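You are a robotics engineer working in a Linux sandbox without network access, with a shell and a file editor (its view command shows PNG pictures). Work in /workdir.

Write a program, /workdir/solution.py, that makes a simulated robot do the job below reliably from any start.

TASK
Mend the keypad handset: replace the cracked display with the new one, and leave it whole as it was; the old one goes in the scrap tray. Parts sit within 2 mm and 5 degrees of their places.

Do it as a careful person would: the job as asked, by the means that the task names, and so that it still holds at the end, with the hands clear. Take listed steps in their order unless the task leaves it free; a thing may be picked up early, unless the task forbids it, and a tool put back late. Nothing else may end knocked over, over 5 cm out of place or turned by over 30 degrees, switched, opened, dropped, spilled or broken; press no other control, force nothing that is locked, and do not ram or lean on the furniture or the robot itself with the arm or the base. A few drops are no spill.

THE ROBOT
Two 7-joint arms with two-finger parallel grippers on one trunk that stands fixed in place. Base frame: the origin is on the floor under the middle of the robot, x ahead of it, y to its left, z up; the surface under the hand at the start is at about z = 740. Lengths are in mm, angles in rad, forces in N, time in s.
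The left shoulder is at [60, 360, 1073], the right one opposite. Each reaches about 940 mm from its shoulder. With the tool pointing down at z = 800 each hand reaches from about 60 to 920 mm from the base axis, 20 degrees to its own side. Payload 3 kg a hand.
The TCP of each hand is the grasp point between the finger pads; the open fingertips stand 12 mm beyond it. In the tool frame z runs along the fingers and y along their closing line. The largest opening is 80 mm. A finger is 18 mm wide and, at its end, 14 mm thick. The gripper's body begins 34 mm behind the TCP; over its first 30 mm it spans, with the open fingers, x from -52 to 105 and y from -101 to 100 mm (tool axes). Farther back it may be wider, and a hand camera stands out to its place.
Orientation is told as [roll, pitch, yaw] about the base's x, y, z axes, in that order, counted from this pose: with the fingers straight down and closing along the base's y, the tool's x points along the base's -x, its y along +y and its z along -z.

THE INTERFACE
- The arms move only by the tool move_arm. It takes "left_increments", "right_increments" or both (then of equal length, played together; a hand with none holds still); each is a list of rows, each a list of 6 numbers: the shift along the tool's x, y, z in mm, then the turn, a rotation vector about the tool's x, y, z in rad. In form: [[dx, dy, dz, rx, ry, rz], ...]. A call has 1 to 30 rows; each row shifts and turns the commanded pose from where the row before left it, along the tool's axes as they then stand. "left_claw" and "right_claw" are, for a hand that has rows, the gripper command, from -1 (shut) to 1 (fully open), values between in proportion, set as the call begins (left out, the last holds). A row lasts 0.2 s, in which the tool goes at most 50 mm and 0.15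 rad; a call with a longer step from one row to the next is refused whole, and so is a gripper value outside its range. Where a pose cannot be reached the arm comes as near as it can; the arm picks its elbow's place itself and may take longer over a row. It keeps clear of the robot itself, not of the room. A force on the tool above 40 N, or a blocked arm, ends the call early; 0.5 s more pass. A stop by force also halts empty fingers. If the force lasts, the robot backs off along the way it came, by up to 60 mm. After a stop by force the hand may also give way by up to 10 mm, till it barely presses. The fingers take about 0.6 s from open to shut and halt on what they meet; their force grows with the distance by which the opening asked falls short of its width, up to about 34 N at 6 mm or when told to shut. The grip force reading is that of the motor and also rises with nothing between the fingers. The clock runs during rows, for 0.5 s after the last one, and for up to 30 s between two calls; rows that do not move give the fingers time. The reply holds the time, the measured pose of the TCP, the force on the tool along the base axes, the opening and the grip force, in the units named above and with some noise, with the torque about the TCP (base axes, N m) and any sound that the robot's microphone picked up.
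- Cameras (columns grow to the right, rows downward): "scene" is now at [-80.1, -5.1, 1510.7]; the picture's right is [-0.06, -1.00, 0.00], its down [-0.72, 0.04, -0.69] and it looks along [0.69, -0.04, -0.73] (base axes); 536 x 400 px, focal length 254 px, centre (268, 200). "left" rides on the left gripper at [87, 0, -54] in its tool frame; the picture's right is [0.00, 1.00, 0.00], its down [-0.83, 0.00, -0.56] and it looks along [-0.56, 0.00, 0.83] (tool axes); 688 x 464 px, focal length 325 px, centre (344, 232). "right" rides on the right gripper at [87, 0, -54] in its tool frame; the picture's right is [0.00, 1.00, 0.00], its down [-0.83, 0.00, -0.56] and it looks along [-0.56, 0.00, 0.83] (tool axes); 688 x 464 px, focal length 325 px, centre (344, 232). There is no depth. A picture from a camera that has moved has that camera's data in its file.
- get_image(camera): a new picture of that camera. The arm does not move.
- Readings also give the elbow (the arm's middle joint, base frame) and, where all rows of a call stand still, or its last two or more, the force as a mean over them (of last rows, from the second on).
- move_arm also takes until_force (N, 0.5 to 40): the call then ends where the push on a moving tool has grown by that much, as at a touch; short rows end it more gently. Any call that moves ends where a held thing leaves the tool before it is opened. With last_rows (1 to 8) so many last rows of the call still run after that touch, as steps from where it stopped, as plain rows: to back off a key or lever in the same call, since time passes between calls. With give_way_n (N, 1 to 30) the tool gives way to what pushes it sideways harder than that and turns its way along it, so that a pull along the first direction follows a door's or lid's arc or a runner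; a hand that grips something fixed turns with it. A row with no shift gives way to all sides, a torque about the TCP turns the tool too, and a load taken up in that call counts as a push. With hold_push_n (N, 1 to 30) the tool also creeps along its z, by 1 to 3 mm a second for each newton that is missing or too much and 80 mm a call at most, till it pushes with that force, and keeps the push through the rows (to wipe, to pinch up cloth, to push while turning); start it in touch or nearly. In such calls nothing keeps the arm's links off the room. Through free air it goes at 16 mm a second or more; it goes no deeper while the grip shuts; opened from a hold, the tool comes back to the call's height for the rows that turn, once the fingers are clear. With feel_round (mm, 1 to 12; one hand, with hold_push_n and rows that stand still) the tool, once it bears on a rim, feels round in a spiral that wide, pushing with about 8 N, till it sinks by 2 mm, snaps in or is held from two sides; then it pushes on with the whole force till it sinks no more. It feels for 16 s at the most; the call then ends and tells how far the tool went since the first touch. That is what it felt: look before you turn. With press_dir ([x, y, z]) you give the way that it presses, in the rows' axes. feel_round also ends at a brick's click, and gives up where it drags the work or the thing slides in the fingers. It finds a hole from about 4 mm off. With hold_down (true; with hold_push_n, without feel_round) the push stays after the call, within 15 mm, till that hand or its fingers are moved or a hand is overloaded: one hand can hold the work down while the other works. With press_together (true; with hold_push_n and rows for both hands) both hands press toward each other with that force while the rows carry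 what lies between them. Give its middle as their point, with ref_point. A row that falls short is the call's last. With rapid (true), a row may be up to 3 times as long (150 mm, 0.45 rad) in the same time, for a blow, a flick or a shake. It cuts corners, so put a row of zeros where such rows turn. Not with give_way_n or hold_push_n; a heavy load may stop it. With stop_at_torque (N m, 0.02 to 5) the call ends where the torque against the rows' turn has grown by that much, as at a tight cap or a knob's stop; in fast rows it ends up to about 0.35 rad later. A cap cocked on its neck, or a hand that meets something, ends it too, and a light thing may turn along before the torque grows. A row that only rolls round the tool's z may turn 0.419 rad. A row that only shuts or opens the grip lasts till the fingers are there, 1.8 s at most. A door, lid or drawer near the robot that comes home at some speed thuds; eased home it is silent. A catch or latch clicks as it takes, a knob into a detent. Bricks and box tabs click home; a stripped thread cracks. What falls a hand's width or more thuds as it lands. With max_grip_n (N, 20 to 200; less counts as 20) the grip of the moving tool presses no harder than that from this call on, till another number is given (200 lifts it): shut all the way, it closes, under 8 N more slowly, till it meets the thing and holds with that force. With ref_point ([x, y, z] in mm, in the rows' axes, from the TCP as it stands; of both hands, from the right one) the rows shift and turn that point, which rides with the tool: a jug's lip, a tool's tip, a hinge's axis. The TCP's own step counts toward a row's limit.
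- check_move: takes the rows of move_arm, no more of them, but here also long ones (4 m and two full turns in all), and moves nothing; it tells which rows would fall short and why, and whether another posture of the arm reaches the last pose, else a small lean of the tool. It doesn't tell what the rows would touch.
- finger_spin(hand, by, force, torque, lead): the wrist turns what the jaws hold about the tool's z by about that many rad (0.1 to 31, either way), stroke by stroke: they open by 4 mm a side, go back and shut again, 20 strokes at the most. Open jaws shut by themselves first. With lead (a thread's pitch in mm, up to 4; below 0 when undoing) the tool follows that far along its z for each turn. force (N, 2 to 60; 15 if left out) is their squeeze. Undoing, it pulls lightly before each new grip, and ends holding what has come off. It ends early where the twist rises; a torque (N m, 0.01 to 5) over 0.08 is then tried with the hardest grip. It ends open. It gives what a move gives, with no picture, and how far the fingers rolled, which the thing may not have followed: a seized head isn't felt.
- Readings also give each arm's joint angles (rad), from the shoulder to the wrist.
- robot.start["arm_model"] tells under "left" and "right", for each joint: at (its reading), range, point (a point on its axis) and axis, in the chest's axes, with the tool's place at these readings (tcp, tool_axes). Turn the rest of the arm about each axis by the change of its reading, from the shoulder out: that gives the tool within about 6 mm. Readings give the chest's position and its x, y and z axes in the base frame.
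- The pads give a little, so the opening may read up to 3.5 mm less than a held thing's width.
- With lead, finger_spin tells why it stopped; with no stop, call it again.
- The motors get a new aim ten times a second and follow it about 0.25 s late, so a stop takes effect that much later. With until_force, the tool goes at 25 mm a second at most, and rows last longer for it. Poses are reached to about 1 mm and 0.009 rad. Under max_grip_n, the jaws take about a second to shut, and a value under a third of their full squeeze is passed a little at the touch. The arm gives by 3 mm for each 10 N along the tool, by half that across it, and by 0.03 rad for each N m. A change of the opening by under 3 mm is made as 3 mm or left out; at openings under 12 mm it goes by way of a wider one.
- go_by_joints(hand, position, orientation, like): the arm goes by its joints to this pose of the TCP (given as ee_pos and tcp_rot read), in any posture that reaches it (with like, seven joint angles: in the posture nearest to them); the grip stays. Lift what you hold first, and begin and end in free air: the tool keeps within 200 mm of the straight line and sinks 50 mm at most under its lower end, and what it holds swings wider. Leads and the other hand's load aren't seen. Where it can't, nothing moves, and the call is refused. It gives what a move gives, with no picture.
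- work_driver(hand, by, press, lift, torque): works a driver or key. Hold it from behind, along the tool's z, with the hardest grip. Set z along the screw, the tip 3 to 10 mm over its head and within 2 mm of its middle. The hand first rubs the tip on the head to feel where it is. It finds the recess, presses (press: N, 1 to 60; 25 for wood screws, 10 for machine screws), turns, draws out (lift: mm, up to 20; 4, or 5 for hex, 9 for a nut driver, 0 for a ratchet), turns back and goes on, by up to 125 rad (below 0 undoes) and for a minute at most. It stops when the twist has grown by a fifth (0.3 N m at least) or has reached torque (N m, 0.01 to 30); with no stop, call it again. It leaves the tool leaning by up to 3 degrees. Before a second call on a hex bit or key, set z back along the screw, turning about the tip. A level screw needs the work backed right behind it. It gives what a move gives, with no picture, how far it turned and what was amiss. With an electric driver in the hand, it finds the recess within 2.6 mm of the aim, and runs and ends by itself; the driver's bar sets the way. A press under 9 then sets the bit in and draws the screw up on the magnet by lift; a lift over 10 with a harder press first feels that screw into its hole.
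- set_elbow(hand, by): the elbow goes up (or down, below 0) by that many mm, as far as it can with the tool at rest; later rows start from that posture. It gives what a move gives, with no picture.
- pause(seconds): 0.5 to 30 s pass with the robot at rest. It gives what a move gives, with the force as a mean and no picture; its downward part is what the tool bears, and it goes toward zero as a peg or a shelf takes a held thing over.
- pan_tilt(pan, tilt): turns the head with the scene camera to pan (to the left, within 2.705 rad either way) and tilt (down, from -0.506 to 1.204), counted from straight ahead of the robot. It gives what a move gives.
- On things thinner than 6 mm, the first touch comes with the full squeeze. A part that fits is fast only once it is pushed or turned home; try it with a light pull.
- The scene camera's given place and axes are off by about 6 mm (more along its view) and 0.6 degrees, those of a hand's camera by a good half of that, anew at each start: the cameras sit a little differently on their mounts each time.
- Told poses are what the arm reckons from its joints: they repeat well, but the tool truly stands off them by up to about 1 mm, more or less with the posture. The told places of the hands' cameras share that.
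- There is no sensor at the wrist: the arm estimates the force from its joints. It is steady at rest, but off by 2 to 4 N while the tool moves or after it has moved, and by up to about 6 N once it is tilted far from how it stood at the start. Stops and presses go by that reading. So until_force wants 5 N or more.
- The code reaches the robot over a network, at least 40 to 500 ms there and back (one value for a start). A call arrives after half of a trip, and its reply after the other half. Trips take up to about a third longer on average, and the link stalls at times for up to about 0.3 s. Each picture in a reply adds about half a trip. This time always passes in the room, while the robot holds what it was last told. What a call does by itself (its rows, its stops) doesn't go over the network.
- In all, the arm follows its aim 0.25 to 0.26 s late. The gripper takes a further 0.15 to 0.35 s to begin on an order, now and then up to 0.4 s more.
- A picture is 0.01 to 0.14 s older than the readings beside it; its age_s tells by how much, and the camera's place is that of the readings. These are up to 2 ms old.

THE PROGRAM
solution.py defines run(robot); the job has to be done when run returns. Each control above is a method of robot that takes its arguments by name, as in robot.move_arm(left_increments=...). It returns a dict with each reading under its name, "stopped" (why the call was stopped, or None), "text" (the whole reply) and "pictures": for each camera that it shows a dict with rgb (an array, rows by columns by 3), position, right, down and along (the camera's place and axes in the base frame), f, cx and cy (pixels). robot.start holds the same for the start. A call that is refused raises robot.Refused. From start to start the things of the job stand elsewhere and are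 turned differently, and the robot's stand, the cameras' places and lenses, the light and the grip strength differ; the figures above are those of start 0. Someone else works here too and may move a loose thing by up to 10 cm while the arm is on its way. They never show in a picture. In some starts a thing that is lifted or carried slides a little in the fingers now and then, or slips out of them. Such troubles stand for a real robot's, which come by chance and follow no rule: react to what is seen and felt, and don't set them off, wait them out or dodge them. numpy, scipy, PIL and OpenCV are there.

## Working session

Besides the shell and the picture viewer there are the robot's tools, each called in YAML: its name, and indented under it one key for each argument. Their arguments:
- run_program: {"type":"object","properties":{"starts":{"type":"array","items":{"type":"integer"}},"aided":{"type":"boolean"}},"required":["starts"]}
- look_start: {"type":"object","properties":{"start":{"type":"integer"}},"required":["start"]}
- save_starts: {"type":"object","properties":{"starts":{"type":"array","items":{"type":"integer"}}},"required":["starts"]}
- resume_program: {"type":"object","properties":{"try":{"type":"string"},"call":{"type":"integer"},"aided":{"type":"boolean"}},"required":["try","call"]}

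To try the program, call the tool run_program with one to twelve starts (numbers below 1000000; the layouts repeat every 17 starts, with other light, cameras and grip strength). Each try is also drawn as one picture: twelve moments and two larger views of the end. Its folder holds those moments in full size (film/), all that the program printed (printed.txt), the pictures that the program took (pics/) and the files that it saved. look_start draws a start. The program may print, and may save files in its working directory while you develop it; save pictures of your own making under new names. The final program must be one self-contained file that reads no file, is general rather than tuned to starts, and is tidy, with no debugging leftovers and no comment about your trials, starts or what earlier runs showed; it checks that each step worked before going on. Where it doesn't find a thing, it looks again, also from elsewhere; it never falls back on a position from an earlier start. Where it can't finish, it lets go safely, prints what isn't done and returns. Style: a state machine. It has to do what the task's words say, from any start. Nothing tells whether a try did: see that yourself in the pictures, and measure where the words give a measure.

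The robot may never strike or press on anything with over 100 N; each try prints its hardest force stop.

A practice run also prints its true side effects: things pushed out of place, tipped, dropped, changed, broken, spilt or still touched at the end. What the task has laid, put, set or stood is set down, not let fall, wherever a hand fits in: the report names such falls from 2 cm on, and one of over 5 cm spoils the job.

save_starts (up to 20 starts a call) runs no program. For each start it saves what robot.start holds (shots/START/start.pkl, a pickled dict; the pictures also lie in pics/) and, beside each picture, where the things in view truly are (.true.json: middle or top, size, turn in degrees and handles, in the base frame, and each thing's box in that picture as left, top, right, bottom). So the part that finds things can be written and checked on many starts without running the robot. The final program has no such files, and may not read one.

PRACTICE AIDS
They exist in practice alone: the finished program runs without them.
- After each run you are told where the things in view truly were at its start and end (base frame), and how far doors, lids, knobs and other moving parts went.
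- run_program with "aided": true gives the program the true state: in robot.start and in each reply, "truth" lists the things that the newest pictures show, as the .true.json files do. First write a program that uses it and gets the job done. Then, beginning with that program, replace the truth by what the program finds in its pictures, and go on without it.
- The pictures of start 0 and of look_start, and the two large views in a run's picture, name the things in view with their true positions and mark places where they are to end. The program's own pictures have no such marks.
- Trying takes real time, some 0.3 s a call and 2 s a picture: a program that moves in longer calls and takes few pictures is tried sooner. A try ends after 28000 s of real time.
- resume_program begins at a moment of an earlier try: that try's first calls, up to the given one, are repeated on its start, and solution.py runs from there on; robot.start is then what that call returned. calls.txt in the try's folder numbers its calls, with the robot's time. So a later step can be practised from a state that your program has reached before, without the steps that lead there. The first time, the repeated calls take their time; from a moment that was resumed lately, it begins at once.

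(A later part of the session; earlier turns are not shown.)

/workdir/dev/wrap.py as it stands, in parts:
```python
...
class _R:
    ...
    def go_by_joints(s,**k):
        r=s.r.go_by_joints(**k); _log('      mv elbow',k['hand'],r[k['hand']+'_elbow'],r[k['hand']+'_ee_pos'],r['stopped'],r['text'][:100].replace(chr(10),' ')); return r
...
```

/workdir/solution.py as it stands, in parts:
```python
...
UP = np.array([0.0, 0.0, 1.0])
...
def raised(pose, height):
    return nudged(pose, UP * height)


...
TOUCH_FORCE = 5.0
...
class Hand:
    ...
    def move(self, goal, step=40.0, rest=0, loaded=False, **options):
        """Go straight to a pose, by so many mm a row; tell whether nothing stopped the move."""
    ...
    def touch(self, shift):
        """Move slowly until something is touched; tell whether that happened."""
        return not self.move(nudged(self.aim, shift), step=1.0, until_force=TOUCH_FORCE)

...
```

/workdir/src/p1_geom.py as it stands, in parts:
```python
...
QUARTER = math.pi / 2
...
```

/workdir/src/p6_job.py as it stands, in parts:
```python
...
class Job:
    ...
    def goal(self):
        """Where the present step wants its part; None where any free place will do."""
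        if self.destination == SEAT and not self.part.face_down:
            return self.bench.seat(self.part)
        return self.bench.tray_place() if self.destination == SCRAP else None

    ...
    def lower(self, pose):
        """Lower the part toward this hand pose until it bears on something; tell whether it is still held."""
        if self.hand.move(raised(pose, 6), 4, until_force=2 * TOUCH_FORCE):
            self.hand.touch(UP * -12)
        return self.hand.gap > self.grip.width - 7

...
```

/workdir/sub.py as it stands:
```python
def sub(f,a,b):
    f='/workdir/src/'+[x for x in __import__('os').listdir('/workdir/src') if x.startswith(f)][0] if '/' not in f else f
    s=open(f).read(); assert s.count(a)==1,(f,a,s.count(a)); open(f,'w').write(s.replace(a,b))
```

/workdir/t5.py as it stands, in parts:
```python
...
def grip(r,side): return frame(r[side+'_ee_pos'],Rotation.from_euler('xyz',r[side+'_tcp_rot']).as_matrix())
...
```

```bash
cd /workdir; cat src/p1_geom.py src/p2_models.py src/p3_vision.py
```

```text
# ------------------------------------------------------------------ geometry

UP = np.array([0.0, 0.0, 1.0])
QUARTER = math.pi / 2
FINGERS_DOWN = np.diag([-1.0, 1.0, -1.0])


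def frame(point=(0, 0, 0), axes=None):
    """A pose as a 4 x 4 matrix."""
    pose = np.eye(4)
    pose[:3, 3] = point
    if axes is not None:
        pose[:3, :3] = axes
    return pose


def turn(vector):
    return Rotation.from_rotvec(vector).as_matrix()


def turn_between(start, end):
    """The rotation vector, in base axes, that takes one pose's axes to another's."""
    return Rotation.from_matrix(end[:3, :3] @ start[:3, :3].T).as_rotvec()


def level(point, yaw=0.0):
    return frame(point, turn(UP * yaw))


def carry(pose, points):
    return np.asarray(points, float) @ pose[:3, :3].T + pose[:3, 3]


def nudged(pose, shift=(0, 0, 0), spin=(0, 0, 0)):
    """The pose shifted, and turned about its own origin, along the base axes."""
    return frame(pose[:3, 3] + shift, turn(spin) @ pose[:3, :3])


def raised(pose, height):
    return nudged(pose, UP * height)


def yaw_of(pose):
    return math.atan2(-pose[0, 1], pose[1, 1])


def tilt_of(pose):
    return math.acos(min(1.0, abs(pose[2, 2])))


def wrap(angle):
    return (angle + math.pi) % math.tau - math.pi


def norm(vector):
    return float(np.linalg.norm(vector))


def lattice(*axes):
    return np.stack(np.meshgrid(*axes, indexing='ij'), -1).reshape(-1, len(axes)).astype(float)


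# --------------------------------------------------------------- edge models
# A thing's own axes: x toward the handset's display end, y to its left, z up,
# with the origin in the middle of its underside.

LIGHT, DARK, BLUE, GREEN, RED, ORANGE = range(6)
CHANNELS = np.array([[1 / 3, 1 / 3, 1 / 3], [-1 / 3, -1 / 3, -1 / 3], [-0.5, -0.5, 1.0],
                     [-0.8, 1.0, -0.2], [1.0, -1.0, 0.0], [0.6, 0.4, -1.0]], np.float32)
STEP, EITHER, LINE = range(3)


def edge(start, end, z, channel, kind=STEP, wall=0.0, pitch=2.5):
    """Samples of an edge; a STEP has more of the channel on its left.

    Where the wall under the edge faces the camera, the edge shows at its foot.
    """
    start, end = np.array(start, float), np.array(end, float)
    length = norm(end - start)
    count = max(1, round(length / pitch))
    dx, dy = (end - start) / length
    return [(*(start + (end - start) * (i + 0.5) / count), z, dy, -dx, 0, wall, channel, kind)
            for i in range(count)]


def outline(x0, x1, y0, y1, z, channel, kind=STEP, wall=0.0, corner=1.0, hole=False, pitch=2.5):
    """The four sides of a rectangle, short of its corners."""
    sides = [((x0 + corner, y0), (x1 - corner, y0)), ((x1, y0 + corner), (x1, y1 - corner)),
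             ((x1 - corner, y1), (x0 + corner, y1)), ((x0, y1 - corner), (x0, y0 + corner))]
    return [sample for side in sides
            for sample in edge(*(side[::-1] if hole else side), z, channel, kind, wall, pitch)]


def disc(x, y, radius, z, channel, count):
    angles = np.arange(count) * math.tau / count
    return [(x + radius * c, y + radius * s, z, c, s, 0, 0, channel, STEP)
            for c, s in zip(np.cos(angles), np.sin(angles))]


class Model:
    """A thing's size, its edges, and one mark (place and channel) to look for first.

    Where the mark is a plain patch, blank is half its length and width.
    """

    def __init__(self, size, samples, mark=(0, 0, 0), mark_channel=DARK, mark_radius=2.0, grain=1.0,
                 blank=None, width=None):
        table = np.array(samples, np.float32)
        self.size = np.array(size, float)
        self.points, self.normals, self.walls = table[:, :3], table[:, 3:6], table[:, 6]
        self.channels, self.kinds = table[:, 7].astype(int), table[:, 8].astype(int)
        self.mark, self.mark_channel, self.mark_radius = np.array(mark, float), mark_channel, mark_radius
        self.grain, self.blank = grain, blank
        self.width = width or self.size[1]      # between the pads
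        self.corners = lattice((-0.5, 0.5), (-0.5, 0.5), (0, 1)) * self.size


COVER = Model(
    (112, 48, 8),
    outline(-56, 56, -24, 24, 7.5, BLUE, wall=7.4, corner=9)
    + outline(-47.7, -4.3, -19.7, 19.7, 8, BLUE, wall=1.4, corner=2, hole=True)
    + outline(4.9, 44.8, -16.9, 16.9, 8, BLUE, corner=2, hole=True)
    + edge((50, -5), (50, 5), 8, DARK, LINE, pitch=1.5),
    mark=(0, 0, 8), mark_channel=BLUE, mark_radius=4.5)

KEYPAD = Model(
    (46, 42, 4),
    outline(9.35, 20.7, 6.75, 18.75, 3.95, GREEN, pitch=1.5)
    + outline(9.35, 20.7, -18.75, -6.75, 3.95, RED, pitch=1.5)
    + edge((8.85, -5), (8.85, 5), 3.95, LIGHT, pitch=1.2)
    + edge((-20, -18.75), (9, -18.75), 3.95, LIGHT, EITHER, wall=2)
    + edge((9, 18.75), (-20, 18.75), 3.95, LIGHT, EITHER, wall=2)
    + edge((-20.85, 18), (-20.85, -18), 3.95, LIGHT, EITHER, wall=2)
    + [s for y in (-6.35, 6.35) for s in edge((-20, y), (9, y), 3.95, DARK, LINE, pitch=2)]
    + [s for x in (-13.7, -6.1, 1.5) for s in edge((x, -18), (x, 18), 3.95, DARK, LINE)],
    mark=(15, -12.75, 4), mark_channel=RED, mark_radius=5.0, width=38)

FRAME = Model(
    (104, 44, 5),
    outline(-47.2, -5, -19.1, 19.1, 5, LIGHT)
    + [s for x in np.linspace(-43.12, -10.04, 5) for y in (-12.55, 0, 12.55) for s in disc(x, y, 2.35, 5, DARK, 6)]
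    + outline(-52, 52, -22, 22, 5, LIGHT, EITHER, wall=5.1, corner=5, pitch=3.5)
    + outline(3.95, 43.95, -17, 17, 5, LIGHT, EITHER, wall=0.3, corner=2, hole=True),
    mark=(-26.6, 0, 5), mark_channel=DARK, mark_radius=2.3)

DISPLAY = Model(
    (46, 38, 4),
    outline(-17.3, 21.3, -17.4, 17.4, 4, DARK, pitch=2)
    + outline(-22.7, -18.7, -10.9, 10.9, 4.15, ORANGE, corner=0.6, pitch=1.0)
    + outline(-23, 23, -19.05, 19.05, 4, LIGHT, wall=3.9),
    mark=(-20.7, 0, 4), mark_channel=ORANGE, mark_radius=2.2)

COVER_BACK = Model(
    COVER.size,
    outline(-56, 56, -24, 24, 8, BLUE, wall=7.4, corner=9)
    + outline(-47.7, -4.3, -19.7, 19.7, 1.2, BLUE, corner=2, hole=True)
    + outline(4.9, 44.8, -16.9, 16.9, 1.2, BLUE, corner=2, hole=True),
    mark=(0, 0, 1), mark_channel=BLUE, mark_radius=4.5)

KEYPAD_BACK = Model(
    KEYPAD.size, outline(-23, 23, -21, 21, 4, LIGHT, EITHER, pitch=1.5),
    mark=(0, 0, 4), mark_channel=BLUE, mark_radius=16, blank=(20, 18))

FRAME_BACK = Model(
    FRAME.size,
    outline(-52, 52, -22, 22, 5, LIGHT, EITHER, corner=5)
    + edge((-1, -20), (-1, 20), 5, DARK, pitch=0.8) + edge((-52, 17), (-52, -17), 5, DARK, wall=3.5, pitch=0.8)
    + outline(3.95, 43.95, -17, 17, 1, LIGHT, EITHER, corner=2, hole=True),
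    mark=(-27, 0, 5), mark_channel=DARK, mark_radius=16, grain=2.0, blank=(21, 18))

DISPLAY_BACK = Model(
    DISPLAY.size, outline(-23, 23, -19.05, 19.05, 4, LIGHT, pitch=1.5),
    mark=(0, 0, 4), mark_channel=LIGHT, mark_radius=16, blank=(20.5, 16))

FIXTURE_EDGES = (
    edge((-62, -30.8), (62, -30.8), 21.3, DARK, wall=12.65, pitch=3)
    + edge((62, 30.8), (-62, 30.8), 21.3, DARK, wall=12.65, pitch=3)
    + edge((-63.9, 29), (-63.9, 12), 21.3, DARK, wall=12.65, pitch=1.5)
    + edge((-63.9, -12), (-63.9, -29), 21.3, DARK, wall=12.65, pitch=1.5)
    + [s for x in (-71, 71) for y in (-43, 43) for s in disc(x, y, 1.52, 9.6, DARK, 12)]
    + outline(-79, 79, -51.2, 51.2, 8.2, LIGHT, EITHER, wall=8.5, corner=8, pitch=6))
FIXTURE = Model((160, 102, 22), FIXTURE_EDGES)
BARE_FIXTURE = Model((160, 102, 22), FIXTURE_EDGES + outline(-54.3, 54.3, -22.35, 22.35, 29, GREEN, corner=9))

TRAY = Model(
    (100, 130, 26), outline(-50, 50, -65, 65, 26, ORANGE, wall=26, corner=10, pitch=4),
    mark=(0, 0, 4), mark_channel=ORANGE, mark_radius=45, grain=3.0)

BOARD = Model(
    (100, 90, 4), outline(-50, 50, -45, 45, 4, RED, wall=4, corner=10, pitch=4),
    mark=(0, 0, 4), mark_channel=RED, mark_radius=45, grain=3.0)


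# The edges of the two open finger pads, in axes whose z points toward the camera.
PAD_AXES = frame(axes=np.array([[0, 0, -1], [0, -1, 0], [-1, 0, 0]]))
PADS = Model(
    (1, 1, 1),
    edge((8, 48.75), (-4.5, 48.75), 9.9, DARK, pitch=1) + edge((-4.5, -48.75), (8, -48.75), 9.9, DARK, pitch=1)
    + [s for y in (42.7, -47.7) for s in edge((9.1, y), (9.1, y + 5), 9.9, DARK, pitch=0.6)]
    + [s for y in (47.7, -42.7) for s in edge((-5.45, y), (-5.45, y - 5), -8.1, DARK, pitch=0.6)])


# -------------------------------------------------------------------- vision

@dataclass
class Fit:
    model: Model
    pose: np.ndarray
    match: float    # share of the edges in sight that were found in their places
    sight: float    # share of all edges that are in sight
    merit: float    # a finer measure of both, to choose between fits

    @property
    def good(self):
        return self.match > 0.55 and self.sight > 0.45


def best_of(fits):
    return max(fits, key=lambda fit: fit.merit)


def told_camera(picture):
    axes = np.array([picture['right'], picture['down'], picture['along']], float).T
    return frame(picture['position'], Rotation.from_matrix(axes).as_matrix())


class View:
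    """A picture with its camera's pose, split into colour channels."""

    def __init__(self, picture, camera):
        rgb = np.asarray(picture['rgb'], np.float32) / 255
        pixels = rgb[::4, ::4].reshape(-1, 3)
        mean = pixels.mean(1)
        grey = pixels[(np.ptp(pixels, axis=1) < 0.35 * mean) & (mean > 0.15) & (mean < 0.9)]
        if len(grey):
            rgb = rgb / np.median(grey / grey.mean(1, keepdims=True), axis=0).astype(np.float32)
        self.planes = np.ascontiguousarray((rgb @ CHANNELS.T).transpose(2, 0, 1))
        self.height, self.width = rgb.shape[:2]
        self.focal = float(picture['f'])
        self.middle = np.array([picture['cx'] - 0.5, picture['cy'] - 0.5], np.float32)
        self.camera = camera
        self.hidden = np.zeros(rgb.shape[:2], np.uint8)
        self.blurs = {}

    def blurred(self, sigma):
        sigma = max(0.5, round(sigma * 2) / 2)
        if sigma not in self.blurs:
            self.blurs[sigma] = np.array([cv2.GaussianBlur(p, (0, 0), sigma) for p in self.planes])
        return self.blurs[sigma]

    def pixel(self, local):
        return local[..., :2] / np.maximum(local[..., 2:], 1) * self.focal + self.middle

    def project(self, points):
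        return self.pixel(carry(np.linalg.inv(self.camera), points))

    def onto(self, pixels, z):
        """Where the rays through these pixels meet the level plane at height z."""
        flat = (np.asarray(pixels, float) - self.middle) / self.focal
        rays = np.concatenate([flat, np.ones_like(flat[..., :1])], -1) @ self.camera[:3, :3].T
        return self.camera[:3, 3] + rays * (z - self.camera[2, 3]) / np.minimum(rays[..., 2:], -1e-3)

    def scale_at(self, point):
        """Pixels to the millimetre."""
        return self.focal / max(30.0, (point - self.camera[:3, 3]) @ self.camera[:3, 2])

    def behind(self, corners):
        """The same view, less what the convex body with these corners covers."""
        other = copy.copy(self)
        hull = cv2.convexHull(np.clip(self.project(corners), -4000, 4000).astype(np.int32))
        other.hidden = cv2.fillConvexPoly(self.hidden.copy(), hull, 1)
        return other

    def index(self, pixels):
        """Flat indices of the pixels, and whether they are in sight."""
        x, y = (pixels[..., 0] + 0.5).astype(np.int32), (pixels[..., 1] + 0.5).astype(np.int32)
        inside = (x > 2) & (x < self.width - 3) & (y > 2) & (y < self.height - 3)
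        flat = np.where(inside, y * self.width + x, 0)
        return flat, inside & (self.hidden.ravel()[flat] == 0)

    def sample(self, channels, pixels):
        """Smooth values at an array of pixels; each row has its own channel."""
        rows = np.clip(pixels[..., 1], 0, self.height - 1) + np.reshape(channels, (-1, 1)) * self.height
        return cv2.remap(self.blurred(0.5).reshape(-1, self.width), pixels[..., 0].astype(np.float32),
                         rows.astype(np.float32), cv2.INTER_CUBIC, borderMode=cv2.BORDER_REPLICATE)

    def scores(self, model, poses, reach):
        """For each pose, how well the two sides of the model's edges differ as they should."""
        use = np.flatnonzero(model.kinds != LINE)
        points, normals, walls = model.points[use], model.normals[use], model.walls[use]
        planes = self.blurred(0.45 * reach * self.scale_at(poses[0, :3, 3])).ravel()
        offsets = model.channels[use] * self.height * self.width
        either = model.kinds[use] == EITHER
        result = []
        for first in range(0, len(poses), 2000):
            local = (np.linalg.inv(self.camera) @ poses[first:first + 2000]).astype(np.float32)
            axes = local[:, :3, :3].transpose(0, 2, 1)
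            at, out = points @ axes + local[:, None, :3, 3], normals @ axes
            at -= ((np.einsum('ijk,ijk->ij', at, out) < 0) * walls)[..., None] * axes[:, None, 2]
            inner, inner_seen = self.index(self.pixel(at - reach * out))
            outer, outer_seen = self.index(self.pixel(at + reach * out))
            step = planes[inner + offsets] - planes[outer + offsets]
            step = np.where(either, 0.6 * np.abs(step), step)
            result.append((step / (np.abs(step) + 0.08) * (inner_seen & outer_seen)).mean(1))
        return np.concatenate(result)

    def measure(self, model, pose, reach):
        """Look across each edge sample: its point, normal in the picture, offset and weight."""
        points, normals = carry(pose, model.points), model.normals @ pose[:3, :3].T
        facing = np.einsum('ij,ij->i', self.camera[:3, 3] - points, normals) > 0
        points = points - np.outer(facing * model.walls, pose[:3, 2])
        pixels = self.project(points)
        along = self.project(points + 0.1 * np.cross(pose[:3, 2], normals)) - pixels
        along /= np.linalg.norm(along, axis=1, keepdims=True) + 1e-9
        across = along[:, ::-1] * [1, -1]
        across *= np.sign(np.einsum('ij,ij->i', across, self.project(points + 0.1 * normals) - pixels))[:, None]
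        steps = np.arange(-reach - 2.5, reach + 2.6, 0.5)
        line = pixels[:, None] + steps[:, None] * across[:, None]
        profile = sum(self.sample(model.channels, line + a * along[:, None]) for a in (-0.8, 0, 0.8)) / 3
        slope = profile[:, 2:-6] - profile[:, 6:-2]
        ridge = profile[:, 4:-4] - np.maximum(profile[:, :-8], profile[:, 8:]) / 2 \
            - (profile[:, :-8] + profile[:, 8:]) / 4
        kinds = model.kinds[:, None]
        response = np.where(kinds == STEP, slope, np.where(kinds == EITHER, np.abs(slope), ridge))
        before, here, after, steps = response[:, :-2], response[:, 1:-1], response[:, 2:], steps[5:-5]
        peaks = np.where((here >= before) & (here > after), np.maximum(here, 0), 0)
        best = np.argmax(np.sqrt(peaks) * np.exp(-0.5 * (steps / reach) ** 2), axis=1)
        before, here, after, peak = (v[np.arange(len(best)), best] for v in (before, here, after, peaks))
        offset = steps[best] + 0.25 * np.clip((before - after) / np.minimum(before + after - 2 * here, -1e-6), -1, 1)
        seen = self.index(pixels)[1]
        return points, across, offset, np.clip((peak - 0.015) / 0.05, 0, 1) * seen, seen

    def refine(self, model, pose, prior, spread, reaches=(4, 3, 2, 2, 1.5)):
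        """Least squares on the edges, held to a prior pose within its spread (3 shifts, 3 turns)."""
        stiffness = np.diag(1 / np.square(spread))
        for reach in reaches:
            points, across, offset, weight, seen = self.measure(model, pose, reach)
            local = carry(np.linalg.inv(self.camera), points)
            slope = np.column_stack([across, -np.einsum('ij,ij->i', across, local[:, :2]) / local[:, 2]])
            slope = (slope * self.focal / local[:, 2:]) @ self.camera[:3, :3].T
            rows = np.hstack([slope, np.cross(points - pose[:3, 3], slope)])
            pull = np.concatenate([prior[:3, 3] - pose[:3, 3], turn_between(pose, prior)])
            change = np.zeros(6)
            for width in (0.7 * reach, 0.4 * reach, 0.3 * reach):
                trust = 4 * weight / (1 + ((offset - rows @ change) / width) ** 2) ** 2
                change = np.linalg.solve(rows.T * trust @ rows + stiffness, rows.T * trust @ offset + stiffness @ pull)
            pose = nudged(pose, change[:3], change[3:])
        miss, weight = np.abs(offset - rows @ change), np.minimum(1, 2 * weight) / max(1, seen.sum())
        merit = weight @ np.exp(-(miss / 0.7) ** 2) * seen.mean() ** 0.5
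        return Fit(model, pose, weight @ (miss < 0.9), seen.mean(), merit)

    def track(self, model, guess, spread):
        """Fit the model near a guess: a narrowing random search, least squares, and hops out of a poor fit."""
        random = np.random.default_rng(0)
        spread = np.array(spread, float)
        centre, scatter = np.zeros((1, 6)), spread
        for reach, count in ((2.2, 2000), (1.6, 1000), (1.1, 700), (0.8, 500)):
            trials = centre[random.integers(len(centre), size=count)] + random.normal(size=(count, 6)) * scatter
            trials[:len(centre)] = centre
            poses = np.tile(guess, (count, 1, 1))
            poses[:, :3, :3] = turn(trials[:, 3:]) @ guess[:3, :3]
            poses[:, :3, 3] += trials[:, :3]
            score = self.scores(model, poses, reach * model.grain) - 0.002 * np.square(trials / spread).sum(1)
            order = np.argsort(-score)
            centre = trials[order[:12]]
            scatter = np.minimum(0.55 * scatter, np.array([1, 1, 1, 0.05, 0.05, 0.04]) * reach * 0.6)
        fit = best_of([self.refine(model, poses[order[0]], guess, spread),
                       self.refine(model, guess, guess, spread, (2, 2, 1.5))])
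        for _ in range(3 if fit.match > 0.45 else 0):
            hops = random.normal(size=(10, 6)) * np.minimum(spread, (0.8, 0.8, 0.8, 0.03, 0.05, 0.02))
            fit = best_of([fit] + [self.refine(model, nudged(fit.pose, hop[:3], hop[3:]), guess, spread, (4, 2, 1.5))
                                   for hop in hops])
        return fit

    def marks(self, model, centre, radius):
        """Places near the centre that look like the model's mark."""
        z = centre[2] + model.mark[2]
        sigma = 0.55 * model.mark_radius * self.scale_at(centre)
        plane = self.planes[model.mark_channel]
        blobs = cv2.GaussianBlur(plane, (0, 0), sigma) - cv2.GaussianBlur(plane, (0, 0), 2 * sigma)
        strength = np.where(self.hidden, 0, blobs)
        if model.blank is not None:
            strength = strength * (strength > 0.8 * cv2.dilate(strength, np.ones((round(2 * sigma) + 1,) * 2)))
        pixels = np.argwhere(strength > 0.004)[:, ::-1]
        places = self.onto(pixels, z)
        near = np.linalg.norm(places[:, :2] - centre[:2], axis=1) < radius + norm(model.mark[:2])
        pixels, places = pixels[near], places[near]
        order = np.argsort(-strength[pixels[:, 1], pixels[:, 0]])
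        first = np.unique(np.round(places[order, :2] / (3 * model.grain)), axis=0, return_index=True)[1]
        return places[order[np.sort(first)[:400]]]

    def search(self, model, centre, radius, spread):
        """Fits of the model in any heading within the radius of the centre, best first."""
        places = self.marks(model, np.asarray(centre, float), radius)
        if not len(places):
            return []
        headings = turn(np.outer(np.arange(60) * math.tau / 60, UP))
        poses = np.tile(np.eye(4), (len(places), 60, 1, 1))
        poses[..., :3, :3] = headings
        poses[..., :3, 3] = places[:, None] - headings @ model.mark
        poses = poses.reshape(-1, 4, 4)
        score = self.scores(model, poses, 2.2 * model.grain)
        ends = poses[:, :2, 3] + poses[:, :2, 0] * 30
        fits = []
        for _ in range(6):
            best = np.argmax(score)
            fits.append(self.track(model, poses[best], spread))
            score[np.linalg.norm(poses[:, :2, 3] - poses[best, :2, 3], axis=1)
                  + np.linalg.norm(ends - ends[best], axis=1) < 12 * model.grain] = -1
        return sorted((fit for fit in fits if fit.good), key=lambda fit: -fit.merit)

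    def colour_share(self, model, pose):
        """How much of what is in sight of a tray's or board's floor has that thing's colour."""
        spots = lattice(np.linspace(-0.33, 0.33, 7), np.linspace(-0.33, 0.33, 7), [0]) * model.size + model.mark
        flat, seen = self.index(self.project(carry(pose, spots)))
        colours = self.planes.reshape(len(CHANNELS), -1)[:, flat[seen]]
        own = colours[model.mark_channel]
        return np.sum((own > 0.1) & (own >= colours[BLUE:].max(0))) / max(8, seen.sum())

    def mottling(self, model, pose):
        """How much the shade changes from spot to spot within a model's blank patch, as a share of its mean."""
        spots = lattice(np.linspace(-1, 1, 21), np.linspace(-1, 1, 21), [0]) * (*model.blank, 0) + model.mark
        shades = self.sample(LIGHT, self.project(carry(pose, spots)).reshape(21, 21, 2))
        return np.std(np.gradient(shades)) / (shades.mean() + 0.2)

    def shows_cracks(self, pose):
        """Whether the glass of the display at this pose has bright lines in it."""
        pixels = self.project(carry(pose, lattice(np.arange(-13, 17, 0.5), np.arange(-13, 13, 0.5), [4])))
        glass = self.sample(LIGHT, pixels.reshape(60, -1, 2))
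        lines = cv2.morphologyEx(cv2.GaussianBlur(glass, (0, 0), 1), cv2.MORPH_TOPHAT, np.ones((9, 9)))
        return bool(np.percentile(lines, 93) > 0.035)
```

```bash
cd /workdir; cat dev/wrap.py dev/flip.py dev/fuzz.py; cat st.py lg.sh sv.py sub.py
```

```text
# ---------------- development wrapper
import pickle, time as _time, traceback
_LOG=None; _N=[0]; _T={}
def _log(*a): print(*a,file=_LOG,flush=True)
def _ps(T): return '[%.2f %.2f %.2f | %.1f %.1f %.1f]'%(*T[:3,3],*np.degrees(Rotation.from_matrix(T[:3,:3]).as_euler('xyz')))
class _R:
    def __init__(s,r): s.r=r; s.start=r.start; s.Refused=r.Refused; s.truth(r.start)
    def truth(s,r):
        for t in r.get('truth',[]):
            if 'centre' in t and t['name']!='leaflet':
                v=(t['centre'],t['yaw']+90,t['tilt'])
                if _T.get(t['name'])!=v: _log('        TRUTH',t['name'],*v)
                _T[t['name']]=v
    def move_arm(s,**k):
        r=s.r.move_arm(**k); sd='left' if 'left_increments' in k else 'right'
        h=[l for l in r['text'].splitlines() if l.startswith('heard')]
        _log('      mv',sd[0],len(k[sd+'_increments']),{a:round(b,2) for a,b in k.items() if 'incr' not in a} or '','t',r['time'],r[sd+'_ee_pos'],np.degrees(r[sd+'_tcp_rot']).round(1),'F',r[sd+'_contact_force'],'gap',r[sd+'_finger_gap'],'el',int(r[sd+'_elbow'][1]),(r['stopped'] or '')[:75],*h)
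        return r
    def go_by_joints(s,**k):
        r=s.r.go_by_joints(**k); _log('      mv elbow',k['hand'],r[k['hand']+'_elbow'],r[k['hand']+'_ee_pos'],r['stopped'],r['text'][:100].replace(chr(10),' ')); return r
    def get_image(s,**k):
        r=s.r.get_image(**k); _N[0]+=1; _log('    pic',_N[0],k['camera']); s.truth(r); return r
def _wrap(cls,name,after=None,before=None):
    f=getattr(cls,name)
    def g(self,*a,**k):
        if before: before(self,*a)
        r=f(self,*a,**k)
        if after: after(self,r,*a)
        return r
    setattr(cls,name,g)
for _n in 'survey measure_fixture next_step find choose_grip grasp route lay_down scrap carry_in line_up lower_in press lost check judge finish give_up'.split()+[n for n in ('drag','turn_over','inspect') if hasattr(Job,n)]:
    _wrap(Job,_n,before=lambda s,n=_n:_log('STATE',n,s.steps and s.part.name,s.steps and s.destination,'tries',s.tries,'mis',s.misfits,'cpu %.0f'%_time.process_time()))
_F=[]
_wrap(View,'track',after=lambda s,r,*a:_F.append(r))
def _best():
    b=max(_F,key=lambda f:f.match*f.sight**.5) if _F else None; n=len(_F); _F.clear()
    return 'm%.2f s%.2f n%d'%(b.match,b.sight,n) if b else ''
def _rel(s,t):
    return ('rel '+_ps(np.linalg.inv(s.bench.seat(t))@t.pose)+' err %.2f %.2f %.2f'%s.bench.seat_error(t)) if isinstance(t,Part) and s.bench.fixture.pose is not None and t.pose is not None and norm((t.pose-s.bench.seat(t))[:3,3])<25 else ''
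_wrap(Job,'spot',before=lambda s,*a:_F.clear(),after=lambda s,r,t,*a:_log('    spot',t.name+(' BACK' if t.face_down else ''),r,_ps(t.pose) if t.pose is not None else None,_best(),_rel(s,t)))
_wrap(Job,'refit_fixture',before=lambda s,*a:_F.clear(),after=lambda s,r,*a:_log('    fixture',_ps(s.bench.fixture.pose),_best(),_rel(s,s.part) if s.held is not None else ''))
_wrap(Job,'see_held',before=lambda s,*a:_F.clear(),after=lambda s,r,*a:_log('    held',r is not None,_ps(s.held),_best()))
_wrap(Job,'measure_frame',before=lambda s,*a:_F.clear(),after=lambda s,r,*a:_log('    frame',r,_best(),_rel(s,s.bench.frame)))
def _keep(s,v,p): pickle.dump(dict(jpg=cv2.imencode('.png',np.asarray(p['rgb'])[...,::-1])[1],f=p['f'],cx=p['cx'],cy=p['cy'],camera=v.camera,hidden=cv2.imencode('.png',v.hidden)[1],truth=dict(_T)),open('v%03d.pkl'%_N[0],'wb'))
_wrap(Hand,'view_of',after=_keep)
_pg=plan_grip
def plan_grip(*a):
    g=_pg(*a); _log('    grip',g and (g.hand.side,_ps(g.pose),g.width,g.opening,round(g.cost,1),round(g.hand.stretch(g.pose)))); return g
def run(robot):
    global _LOG; _LOG=open('log.txt','w')
    try: Job(_R(robot)).run()
    except Exception: _log(traceback.format_exc()); raise

# experiment: each part is secretly turned face down once, the first time it is lifted
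_route=Job.route; _check=Job.check; _FL=set(); _SECRET=[0]
def _r2(self):
    if self.part.name not in _FL:
        _FL.add(self.part.name); self.see_held(); p=self.part; sides=p.sides
        p.sides=sides[::-1]; nxt=self.turn_over(); p.sides=sides; _SECRET[0]=1
        return nxt
    return _route(self)
def _c2(self):
    if _SECRET[0]:
        _SECRET[0]=0; self.part.model=self.part.sides[0]; self.part.pose=level(self.part.pose[:3,3]*[1,1,0]+[15,-20,740]); self.tries=1
        return self.find
    return _check(self)
Job.route=_r2; Job.check=_c2

_mv=Hand.move; _RS=[None]; _DROPS=[0]
def _fuzz(self,goal,step=40.0,rest=0,loaded=False,**o):
    if _RS[0] is None: _RS[0]=np.random.default_rng(int(abs(self.robot.start['left_ee_pos'][0]*1000+self.robot.start['right_ee_pos'][1]*77))+FUZZ_SEED)
    r=_RS[0]
    d=(goal-self.aim)[:3,3]
    if step==CARRY_STEP and norm(d)>60 and _DROPS[0]<FUZZ_MOST and r.random()<FUZZ_P:
        _DROPS[0]+=1
        f=r.uniform(0.0,0.92); a=self.aim.copy(); sp=turn_between(a,goal); g=min(1,f+60/norm(d))
        _mv(self,nudged(a,f*d,f*sp),step)
        _log('      mv FUZZ drop')
        _mv(self,nudged(a,g*d,g*sp),step,**self.claw(self.gap+6))
        self.set_opening(0)
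        return False
    return _mv(self,goal,step,rest,loaded,**o)
Hand.move=_fuzz
# short summary of runs: python st.py 012
import sys,glob,re
for d in sorted(sum((glob.glob(f'/workdir/runs/{r}_start*') for r in sys.argv[1:]),[]),key=lambda d:(d.split('/')[-1][:3],int(d.split('start')[-1]))):
    try: L=open(d+'/log.txt').read().splitlines()
    except Exception: print(d,'no log'); continue
    out=[]; last=None
    ab=dict(survey='',measure_fixture='',next_step='',find='f',choose_grip='c',grasp='G',route='',lay_down='T',scrap='S',carry_in='',line_up='l',lower_in='v',press='P',lost='!LOST',turn_over='O',drag='D',check='',judge='',finish=' DONE',give_up=' GIVEUP')
    for l in L:
        if l.startswith('STATE'):
            cur=l; w=l.split(); key=re.sub(r' tries.*','',' '.join(w[2:]))
            if key!=last and w[1]!='finish':
                out.append(' | '+{'front':'cov','keypad':'key','display':'frm','cracked':'old','new':'new'}.get(w[2],w[2])+':'); last=key
            out.append(ab.get(w[1],'<'+w[1]+'>'))
        elif 'spot' in l and ' False' in l: out.append('?')
        elif '      mv' in l and l.split()[2]=='24' and '{' not in l and 'lower_in' in cur: out.append('r')
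        elif 'Traceback' in l: out.append(' CRASH')
    t=[re.search(r' t ([\d.]+)',l).group(1) for l in L if '      mv' in l and 'FUZZ' not in l and 'elbow' not in l]
    print(d.split('/')[-1],'t',t[-1] if t else 0,''.join(out))
#!/bin/sh
# lg.sh run_start 'from pattern' nlines [mv]
if [ -n "$4" ]; then F='zzzz'; else F='      mv\|    pic'; fi
awk -v p="$2" '$0~p{c++} c>=1' /workdir/runs/$1/log.txt | grep -v "$F" | sed 's/ tries.*//; s/into the handset//; s/onto the table/T/; s/np.float64//g; s/fixture \[.*\] \(m.* rel\)/fx \1/; s/  */ /g' | cut -c1-150 | head -$3
# show saved views: python sv.py run_glob scale cols x0,x1,y0,y1 n n n
from dv import *
run,sc,cols,box=sys.argv[1],float(sys.argv[2]),int(sys.argv[3]),sys.argv[4]
ims=[]
for n in sys.argv[5:]:
    r=run
    if ':' in n: r,n=n.split(':')
    pic,v,t=loadv(glob.glob(f'/workdir/runs/{r}')[0].replace('/workdir/runs/',''),int(n)) if False else loadv(pathlib.Path(f'/workdir/runs/{r}'),int(n))
    im=pic['rgb'][::-1,::-1,::-1]
    if box!='all':
        x0,x1,y0,y1=map(int,box.split(',')); im=im[y0:y1,x0:x1]
    im=cv2.resize(im,None,fx=sc,fy=sc,interpolation=cv2.INTER_CUBIC); cv2.putText(im,n,(5,20),0,.7,(0,255,255),2); ims.append(im)
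sheet(ims,cols)
def sub(f,a,b):
    f='/workdir/src/'+[x for x in __import__('os').listdir('/workdir/src') if x.startswith(f)][0] if '/' not in f else f
    s=open(f).read(); assert s.count(a)==1,(f,a,s.count(a)); open(f,'w').write(s.replace(a,b))
```

```bash
cd /workdir; python - <<'E'
from sub import sub
sub('p4','''MEETING = np.array([470.0, 50.0, 930.0])        # where one hand passes a part to the other
''','''MEETING = np.array([470.0, 0.0, 950.0])         # where one hand passes a part to the other
PASSING = [0.1, 0.3, 0.2, 2.45, 1.8, 1.4, -0.9]     # joint angles there that keep the elbow up and in
PASSING_CROSSWISE = PASSING[:6] + [PASSING[6] - QUARTER]
''')
sub('p4','''        angles = Rotation.from_matrix(goal[:3, :3]).as_euler('xyz')
        self.reading = self.robot.go_by_joints(hand=self.side, position=goal[:3, 3].tolist(), orientation=angles.tolist(),
                                               like=posture or self.robot.start[self.side + '_joint angles'])
''','''        self.reading = self.robot.go_by_joints(
            hand=self.side, position=goal[:3, 3].tolist(),
            orientation=Rotation.from_matrix(goal[:3, :3]).as_euler('xyz').tolist(),
            like=posture or list(self.robot.start[self.side + '_joint angles']))
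''')
E
python - <<'E'
# how often did the touch in lower() end without a stop?
import glob,re
n=m=0
for d in glob.glob('/workdir/runs/02[023]_start*')+glob.glob('/workdir/runs/019_start*'):
    L=open(d+'/log.txt').read().splitlines(); st=''
    for i,l in enumerate(L):
        if l.startswith('STATE'): st=l.split()[1]
        elif st in('lay_down','scrap') and "'until_force': 5.0" in l:
            n+=1
            if 'push' not in l and 'force' not in l.split('el')[-1]: m+=1; print(d[-14:],l[:200])
print(n,m)
E
cat ik.py | head -40
```

```text
s/020_start132       mv l 12 {'until_force': 5.0} t 66.9 [547.6, 119.4, 756.9] [-0.2  0.6  0. ] F [-0.5, -0.9, -0.4] gap 27.1 el 277 stopped in row 3 (left hand): the held thing left the tool; the commanded p
195 1
from dv import *
from scipy.optimize import least_squares
r=pickle.load(open(sorted(glob.glob('shots/*/start.pkl'))[0],'rb'))
def model(side): return r['arm_model'][side]
m=model('left'); print(type(m), list(m) if isinstance(m,dict) else m)
J=lambda side: [dict(at=a,range=b,point=c,axis=d) for a,b,c,d in zip(*(model(side)[k] for k in ('at','range','point','axis')))]
print(J('left')[0] if J('left') else None,[j['range'] for j in J('left')])
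def fk(side,q):
    m=model(side); T=np.eye(4); el=None
    for i,(j,a) in enumerate(zip(J(side),q)):
        p=np.array(j['point'],float); R=turn(np.array(j['axis'],float)*(a-j['at']))
        if i==3: el=carry(T,p)+[0,0,1073.1]
        T=T@frame(p-R@p,R)
    A=np.array(m['tool_axes'],float).T
    H=T@frame(m['tcp'],A@FINGERS_DOWN); H[2,3]+=1073.1
    return H,el
print(ps(fk('left',r['left_joint angles'])[0]),fk('left',r['left_joint angles'])[1],r['left_ee_pos'],r['left_elbow'])
for side,s in (('left',1),('right',-1)):
    for name,back,roll in (('par',0,0),('par60',60,0),('cross',0,-s),('cross60',60,-s),('crossdown',60,s)):
        G=frame((470,0,950),turn((-s*QUARTER,0,0)))@level(UP*(10+back),roll*QUARTER)
        def res(q):
            H,el=fk(side,q); return np.r_[(H-G)[:3,3],300*turn_between(H,G),0.2*(el[1]-s*330)]
        best=None
        for k in range(12):
            q0=np.array(r[side+'_joint angles'])+np.random.default_rng(k).normal(size=7)*(0.0 if k==0 else .6)
            lo,hi=np.array([j['range'] for j in J(side)]).T
            o=least_squares(res,np.clip(q0,lo+.01,hi-.01),bounds=(lo,hi))
            c=o.cost+norm(o.x-r[side+'_joint angles'])
            if best is None or c<best[0]: best=c,o
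        o=best[1]; print(side,name,o.x.round(2),'%.2f'%o.cost,fk(side,o.x)[1].round())
```

```bash
cd /workdir; python - <<'E'
from sub import sub
sub('p6','''        """Lower the part toward this hand pose until it bears on something; tell whether it is still held."""
        if self.hand.move(raised(pose, 6), 4, until_force=2 * TOUCH_FORCE):
            self.hand.touch(UP * -12)
        return self.hand.gap > self.grip.width - 7
''','''        """Lower the part toward this hand pose; tell whether it bears on something and is still held."""
        bears = not self.hand.move(raised(pose, 6), 4, until_force=2 * TOUCH_FORCE) or self.hand.touch(UP * -12)
        return bears and self.hand.gap > self.grip.width - 7
''')
E
cat src/p*.py dev/wrap.py dev/flip.py > solution.py; python -m py_compile solution.py; awk 'length>120{print FILENAME": "FNR}' src/*.py
```

```text
(no output)
```

run_program:
  starts: [0,1,2,5,7,9]
  aided: true

```text
start 0: the program ran to its end; ended at 170 s after 83 calls; force stops 0; side effects: none; picture: runs/027_start0/film.png
truly, at the start (base frame, mm): new display middle [522.0, -187.0, 756.0], turned -56.0 degrees; keypad middle [638.0, -85.0, 776.0], turned -90.0 degrees; phone body middle [664.0, -85.0, 767.0], turned -90.0 degrees; display frame middle [664.0, -85.0, 772.0], turned -90.0 degrees; front cover middle [664.0, -85.0, 773.0], turned -90.0 degrees; cracked display middle [688.0, -85.0, 771.0], turned -90.0 degrees; scrap tray top [649.0, 185.0, 744.0], turned -90.0 degrees; red parts board middle [522.0, -187.0, 747.0], turned -56.0 degrees; scrap tray middle [649.0, 185.0, 753.0], turned -90.0 degrees; leaflet middle [912.0, -117.0, 873.0], turned -86.0 degrees
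truly, at the end (base frame, mm): new display middle [522.0, -187.0, 756.0], turned -56.0 degrees; keypad middle [504.0, 81.0, 742.0], turned 25.0 degrees; phone body middle [664.0, -85.0, 767.0], turned -90.0 degrees; display frame middle [664.0, -85.0, 772.0], turned -90.0 degrees; front cover middle [468.0, -40.0, 744.0], turned 90.0 degrees; cracked display middle [688.0, -85.0, 771.0], turned -90.0 degrees; scrap tray top [649.0, 185.0, 744.0], turned -90.0 degrees; red parts board middle [522.0, -187.0, 747.0], turned -56.0 degrees
Stopped because a move was refused (it found no way there; nothing moved). Not done: keypad onto the table; display frame onto the table; cracked display into the scrap tray; new display into the handset; display frame into the handset; keypad into the handset; front cover into the handset.

start 1: the program ran to its end; ended at 129 s after 60 calls; force stops 0; side effects: none; picture: runs/027_start1/film.png
truly, at the start (base frame, mm): new display middle [583.0, -180.0, 756.0], turned -105.0 degrees; keypad middle [588.0, -35.0, 776.0], turned -90.0 degrees; phone body middle [614.0, -35.0, 767.0], turned -90.0 degrees; display frame middle [614.0, -35.0, 772.0], turned -90.0 degrees; front cover middle [614.0, -35.0, 773.0], turned -90.0 degrees; cracked display middle [638.0, -35.0, 771.0], turned -90.0 degrees; scrap tray top [599.0, 235.0, 744.0], turned -90.0 degrees; scrap tray middle [599.0, 235.0, 753.0], turned -90.0 degrees; red parts board middle [583.0, -180.0, 747.0], turned -105.0 degrees; leaflet middle [855.0, -120.0, 873.0], turned -106.0 degrees
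truly, at the end (base frame, mm): new display middle [583.0, -180.0, 756.0], turned -105.0 degrees; keypad middle [588.0, -35.0, 776.0], turned -90.0 degrees; phone body middle [614.0, -35.0, 767.0], turned -90.0 degrees; display frame middle [614.0, -35.0, 772.0], turned -90.0 degrees; front cover middle [418.0, -36.0, 744.0], turned 90.0 degrees; cracked display middle [638.0, -35.0, 771.0], turned -90.0 degrees; scrap tray top [599.0, 235.0, 744.0], turned -90.0 degrees; scrap tray middle [599.0, 235.0, 753.0], turned -90.0 degrees; red parts board middle [583.0, -180.0, 747.0], turned -105.0 degrees
Stopped because a move was refused (it found no way there; nothing moved). Not done: keypad onto the table; display frame onto the table; cracked display into the scrap tray; new display into the handset; display frame into the handset; keypad into the handset; front cover into the handset.

start 2: the program ran to its end; ended at 734 s after 453 calls; force stops 0; side effects: none; picture: runs/027_start2/film.png
truly, at the start (base frame, mm): new display middle [728.0, -208.0, 756.0], turned -110.0 degrees; keypad middle [688.0, -35.0, 776.0], turned -90.0 degrees; phone body middle [714.0, -35.0, 767.0], turned -90.0 degrees; display frame middle [714.0, -35.0, 772.0], turned -90.0 degrees; front cover middle [714.0, -35.0, 773.0], turned -90.0 degrees; cracked display middle [738.0, -35.0, 771.0], turned -90.0 degrees; scrap tray top [699.0, 235.0, 744.0], turned -90.0 degrees; red parts board middle [728.0, -208.0, 747.0], turned -110.0 degrees; scrap tray middle [699.0, 235.0, 753.0], turned -90.0 degrees
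truly, at the end (base frame, mm): new display middle [738.0, -35.0, 771.0], turned -90.0 degrees; keypad middle [688.0, -35.0, 776.0], turned -90.0 degrees; phone body middle [714.0, -35.0, 767.0], turned -90.0 degrees; front cover middle [714.0, -35.0, 773.0], turned -90.0 degrees; cracked display middle [702.0, 235.0, 746.0], turned -90.0 degrees; scrap tray top [699.0, 235.0, 744.0], turned -90.0 degrees
The keypad slipped out of the fingers.
The keypad slipped out of the fingers.
The cracked display slipped out of the fingers.
The new display slipped out of the fingers.
The new display is in, the handset is shut, and the cracked display lies in the scrap tray.

start 5: the program ran to its end; ended at 81 s after 30 calls; force stops 0; side effects: none; picture: runs/027_start5/film.png
truly, at the start (base frame, mm): new display middle [641.0, -189.0, 756.0], turned -88.0 degrees; keypad middle [688.0, 15.0, 776.0], turned -90.0 degrees; phone body middle [714.0, 15.0, 767.0], turned -90.0 degrees; display frame middle [714.0, 15.0, 772.0], turned -90.0 degrees; front cover middle [714.0, 15.0, 773.0], turned -90.0 degrees; cracked display middle [738.0, 15.0, 771.0], turned -90.0 degrees; scrap tray top [699.0, 285.0, 744.0], turned -90.0 degrees; red parts board middle [641.0, -189.0, 747.0], turned -88.0 degrees; scrap tray middle [699.0, 285.0, 753.0], turned -90.0 degrees
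truly, at the end (base frame, mm): new display middle [641.0, -189.0, 756.0], turned -88.0 degrees; keypad middle [688.0, 15.0, 776.0], turned -90.0 degrees; phone body middle [714.0, 15.0, 767.0], turned -90.0 degrees; display frame middle [714.0, 15.0, 772.0], turned -90.0 degrees; front cover middle [714.0, 15.0, 774.0], turned -90.0 degrees; cracked display middle [738.0, 15.0, 771.0], turned -90.0 degrees; scrap tray top [699.0, 285.0, 744.0], turned -90.0 degrees
Stopped because a move was refused (it found no way there; nothing moved). Not done: front cover onto the table; keypad onto the table; display frame onto the table; cracked display into the scrap tray; new display into the handset; display frame into the handset; keypad into the handset; front cover into the handset.

start 7: the program ran to its end; ended at 160 s after 74 calls; force stops 0; side effects: none; picture: runs/027_start7/film.png
truly, at the start (base frame, mm): new display middle [574.0, 1.0, 756.0], turned -69.0 degrees; keypad middle [688.0, 65.0, 776.0], turned -90.0 degrees; phone body middle [714.0, 65.0, 767.0], turned -90.0 degrees; display frame middle [714.0, 65.0, 772.0], turned -90.0 degrees; front cover middle [714.0, 65.0, 773.0], turned -90.0 degrees; cracked display middle [738.0, 65.0, 771.0], turned -90.0 degrees; scrap tray top [699.0, 335.0, 744.0], turned -90.0 degrees; red parts board middle [574.0, 1.0, 747.0], turned -69.0 degrees; scrap tray middle [699.0, 335.0, 753.0], turned -90.0 degrees
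truly, at the end (base frame, mm): new display middle [574.0, 1.0, 756.0], turned -69.0 degrees; keypad middle [480.0, -26.0, 742.0], turned 98.0 degrees; phone body middle [714.0, 65.0, 767.0], turned -90.0 degrees; display frame middle [714.0, 65.0, 772.0], turned -90.0 degrees; front cover middle [727.0, -85.0, 744.0], turned 90.0 degrees; cracked display middle [738.0, 65.0, 771.0], turned -90.0 degrees; scrap tray top [699.0, 335.0, 744.0], turned -90.0 degrees
Stopped because a move was refused (it found no way there; nothing moved). Not done: keypad onto the table; display frame onto the table; cracked display into the scrap tray; new display into the handset; display frame into the handset; keypad into the handset; front cover into the handset.

start 9: the program ran to its end; ended at 80 s after 30 calls; force stops 0; side effects: none; picture: runs/027_start9/film.png
truly, at the start (base frame, mm): new display middle [671.0, -251.0, 756.0], turned -69.0 degrees; keypad middle [688.0, -35.0, 776.0], turned -90.0 degrees; phone body middle [714.0, -35.0, 767.0], turned -90.0 degrees; display frame middle [714.0, -35.0, 772.0], turned -90.0 degrees; front cover middle [714.0, -35.0, 773.0], turned -90.0 degrees; cracked display middle [738.0, -35.0, 771.0], turned -90.0 degrees; scrap tray top [699.0, 235.0, 744.0], turned -90.0 degrees; scrap tray middle [699.0, 235.0, 753.0], turned -90.0 degrees; red parts board middle [671.0, -251.0, 747.0], turned -69.0 degrees
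truly, at the end (base frame, mm): new display middle [671.0, -251.0, 756.0], turned -69.0 degrees; keypad middle [688.0, -35.0, 776.0], turned -90.0 degrees; phone body middle [714.0, -35.0, 767.0], turned -90.0 degrees; display frame middle [714.0, -35.0, 772.0], turned -90.0 degrees; front cover middle [714.0, -35.0, 774.0], turned -90.0 degrees; cracked display middle [738.0, -35.0, 771.0], turned -90.0 degrees; scrap tray top [699.0, 235.0, 744.0], turned -90.0 degrees
Stopped because a move was refused (it found no way there; nothing moved). Not done: front cover onto the table; keypad onto the table; display frame onto the table; cracked display into the scrap tray; new display into the handset; display frame into the handset; keypad into the handset; front cover into the handset.
```

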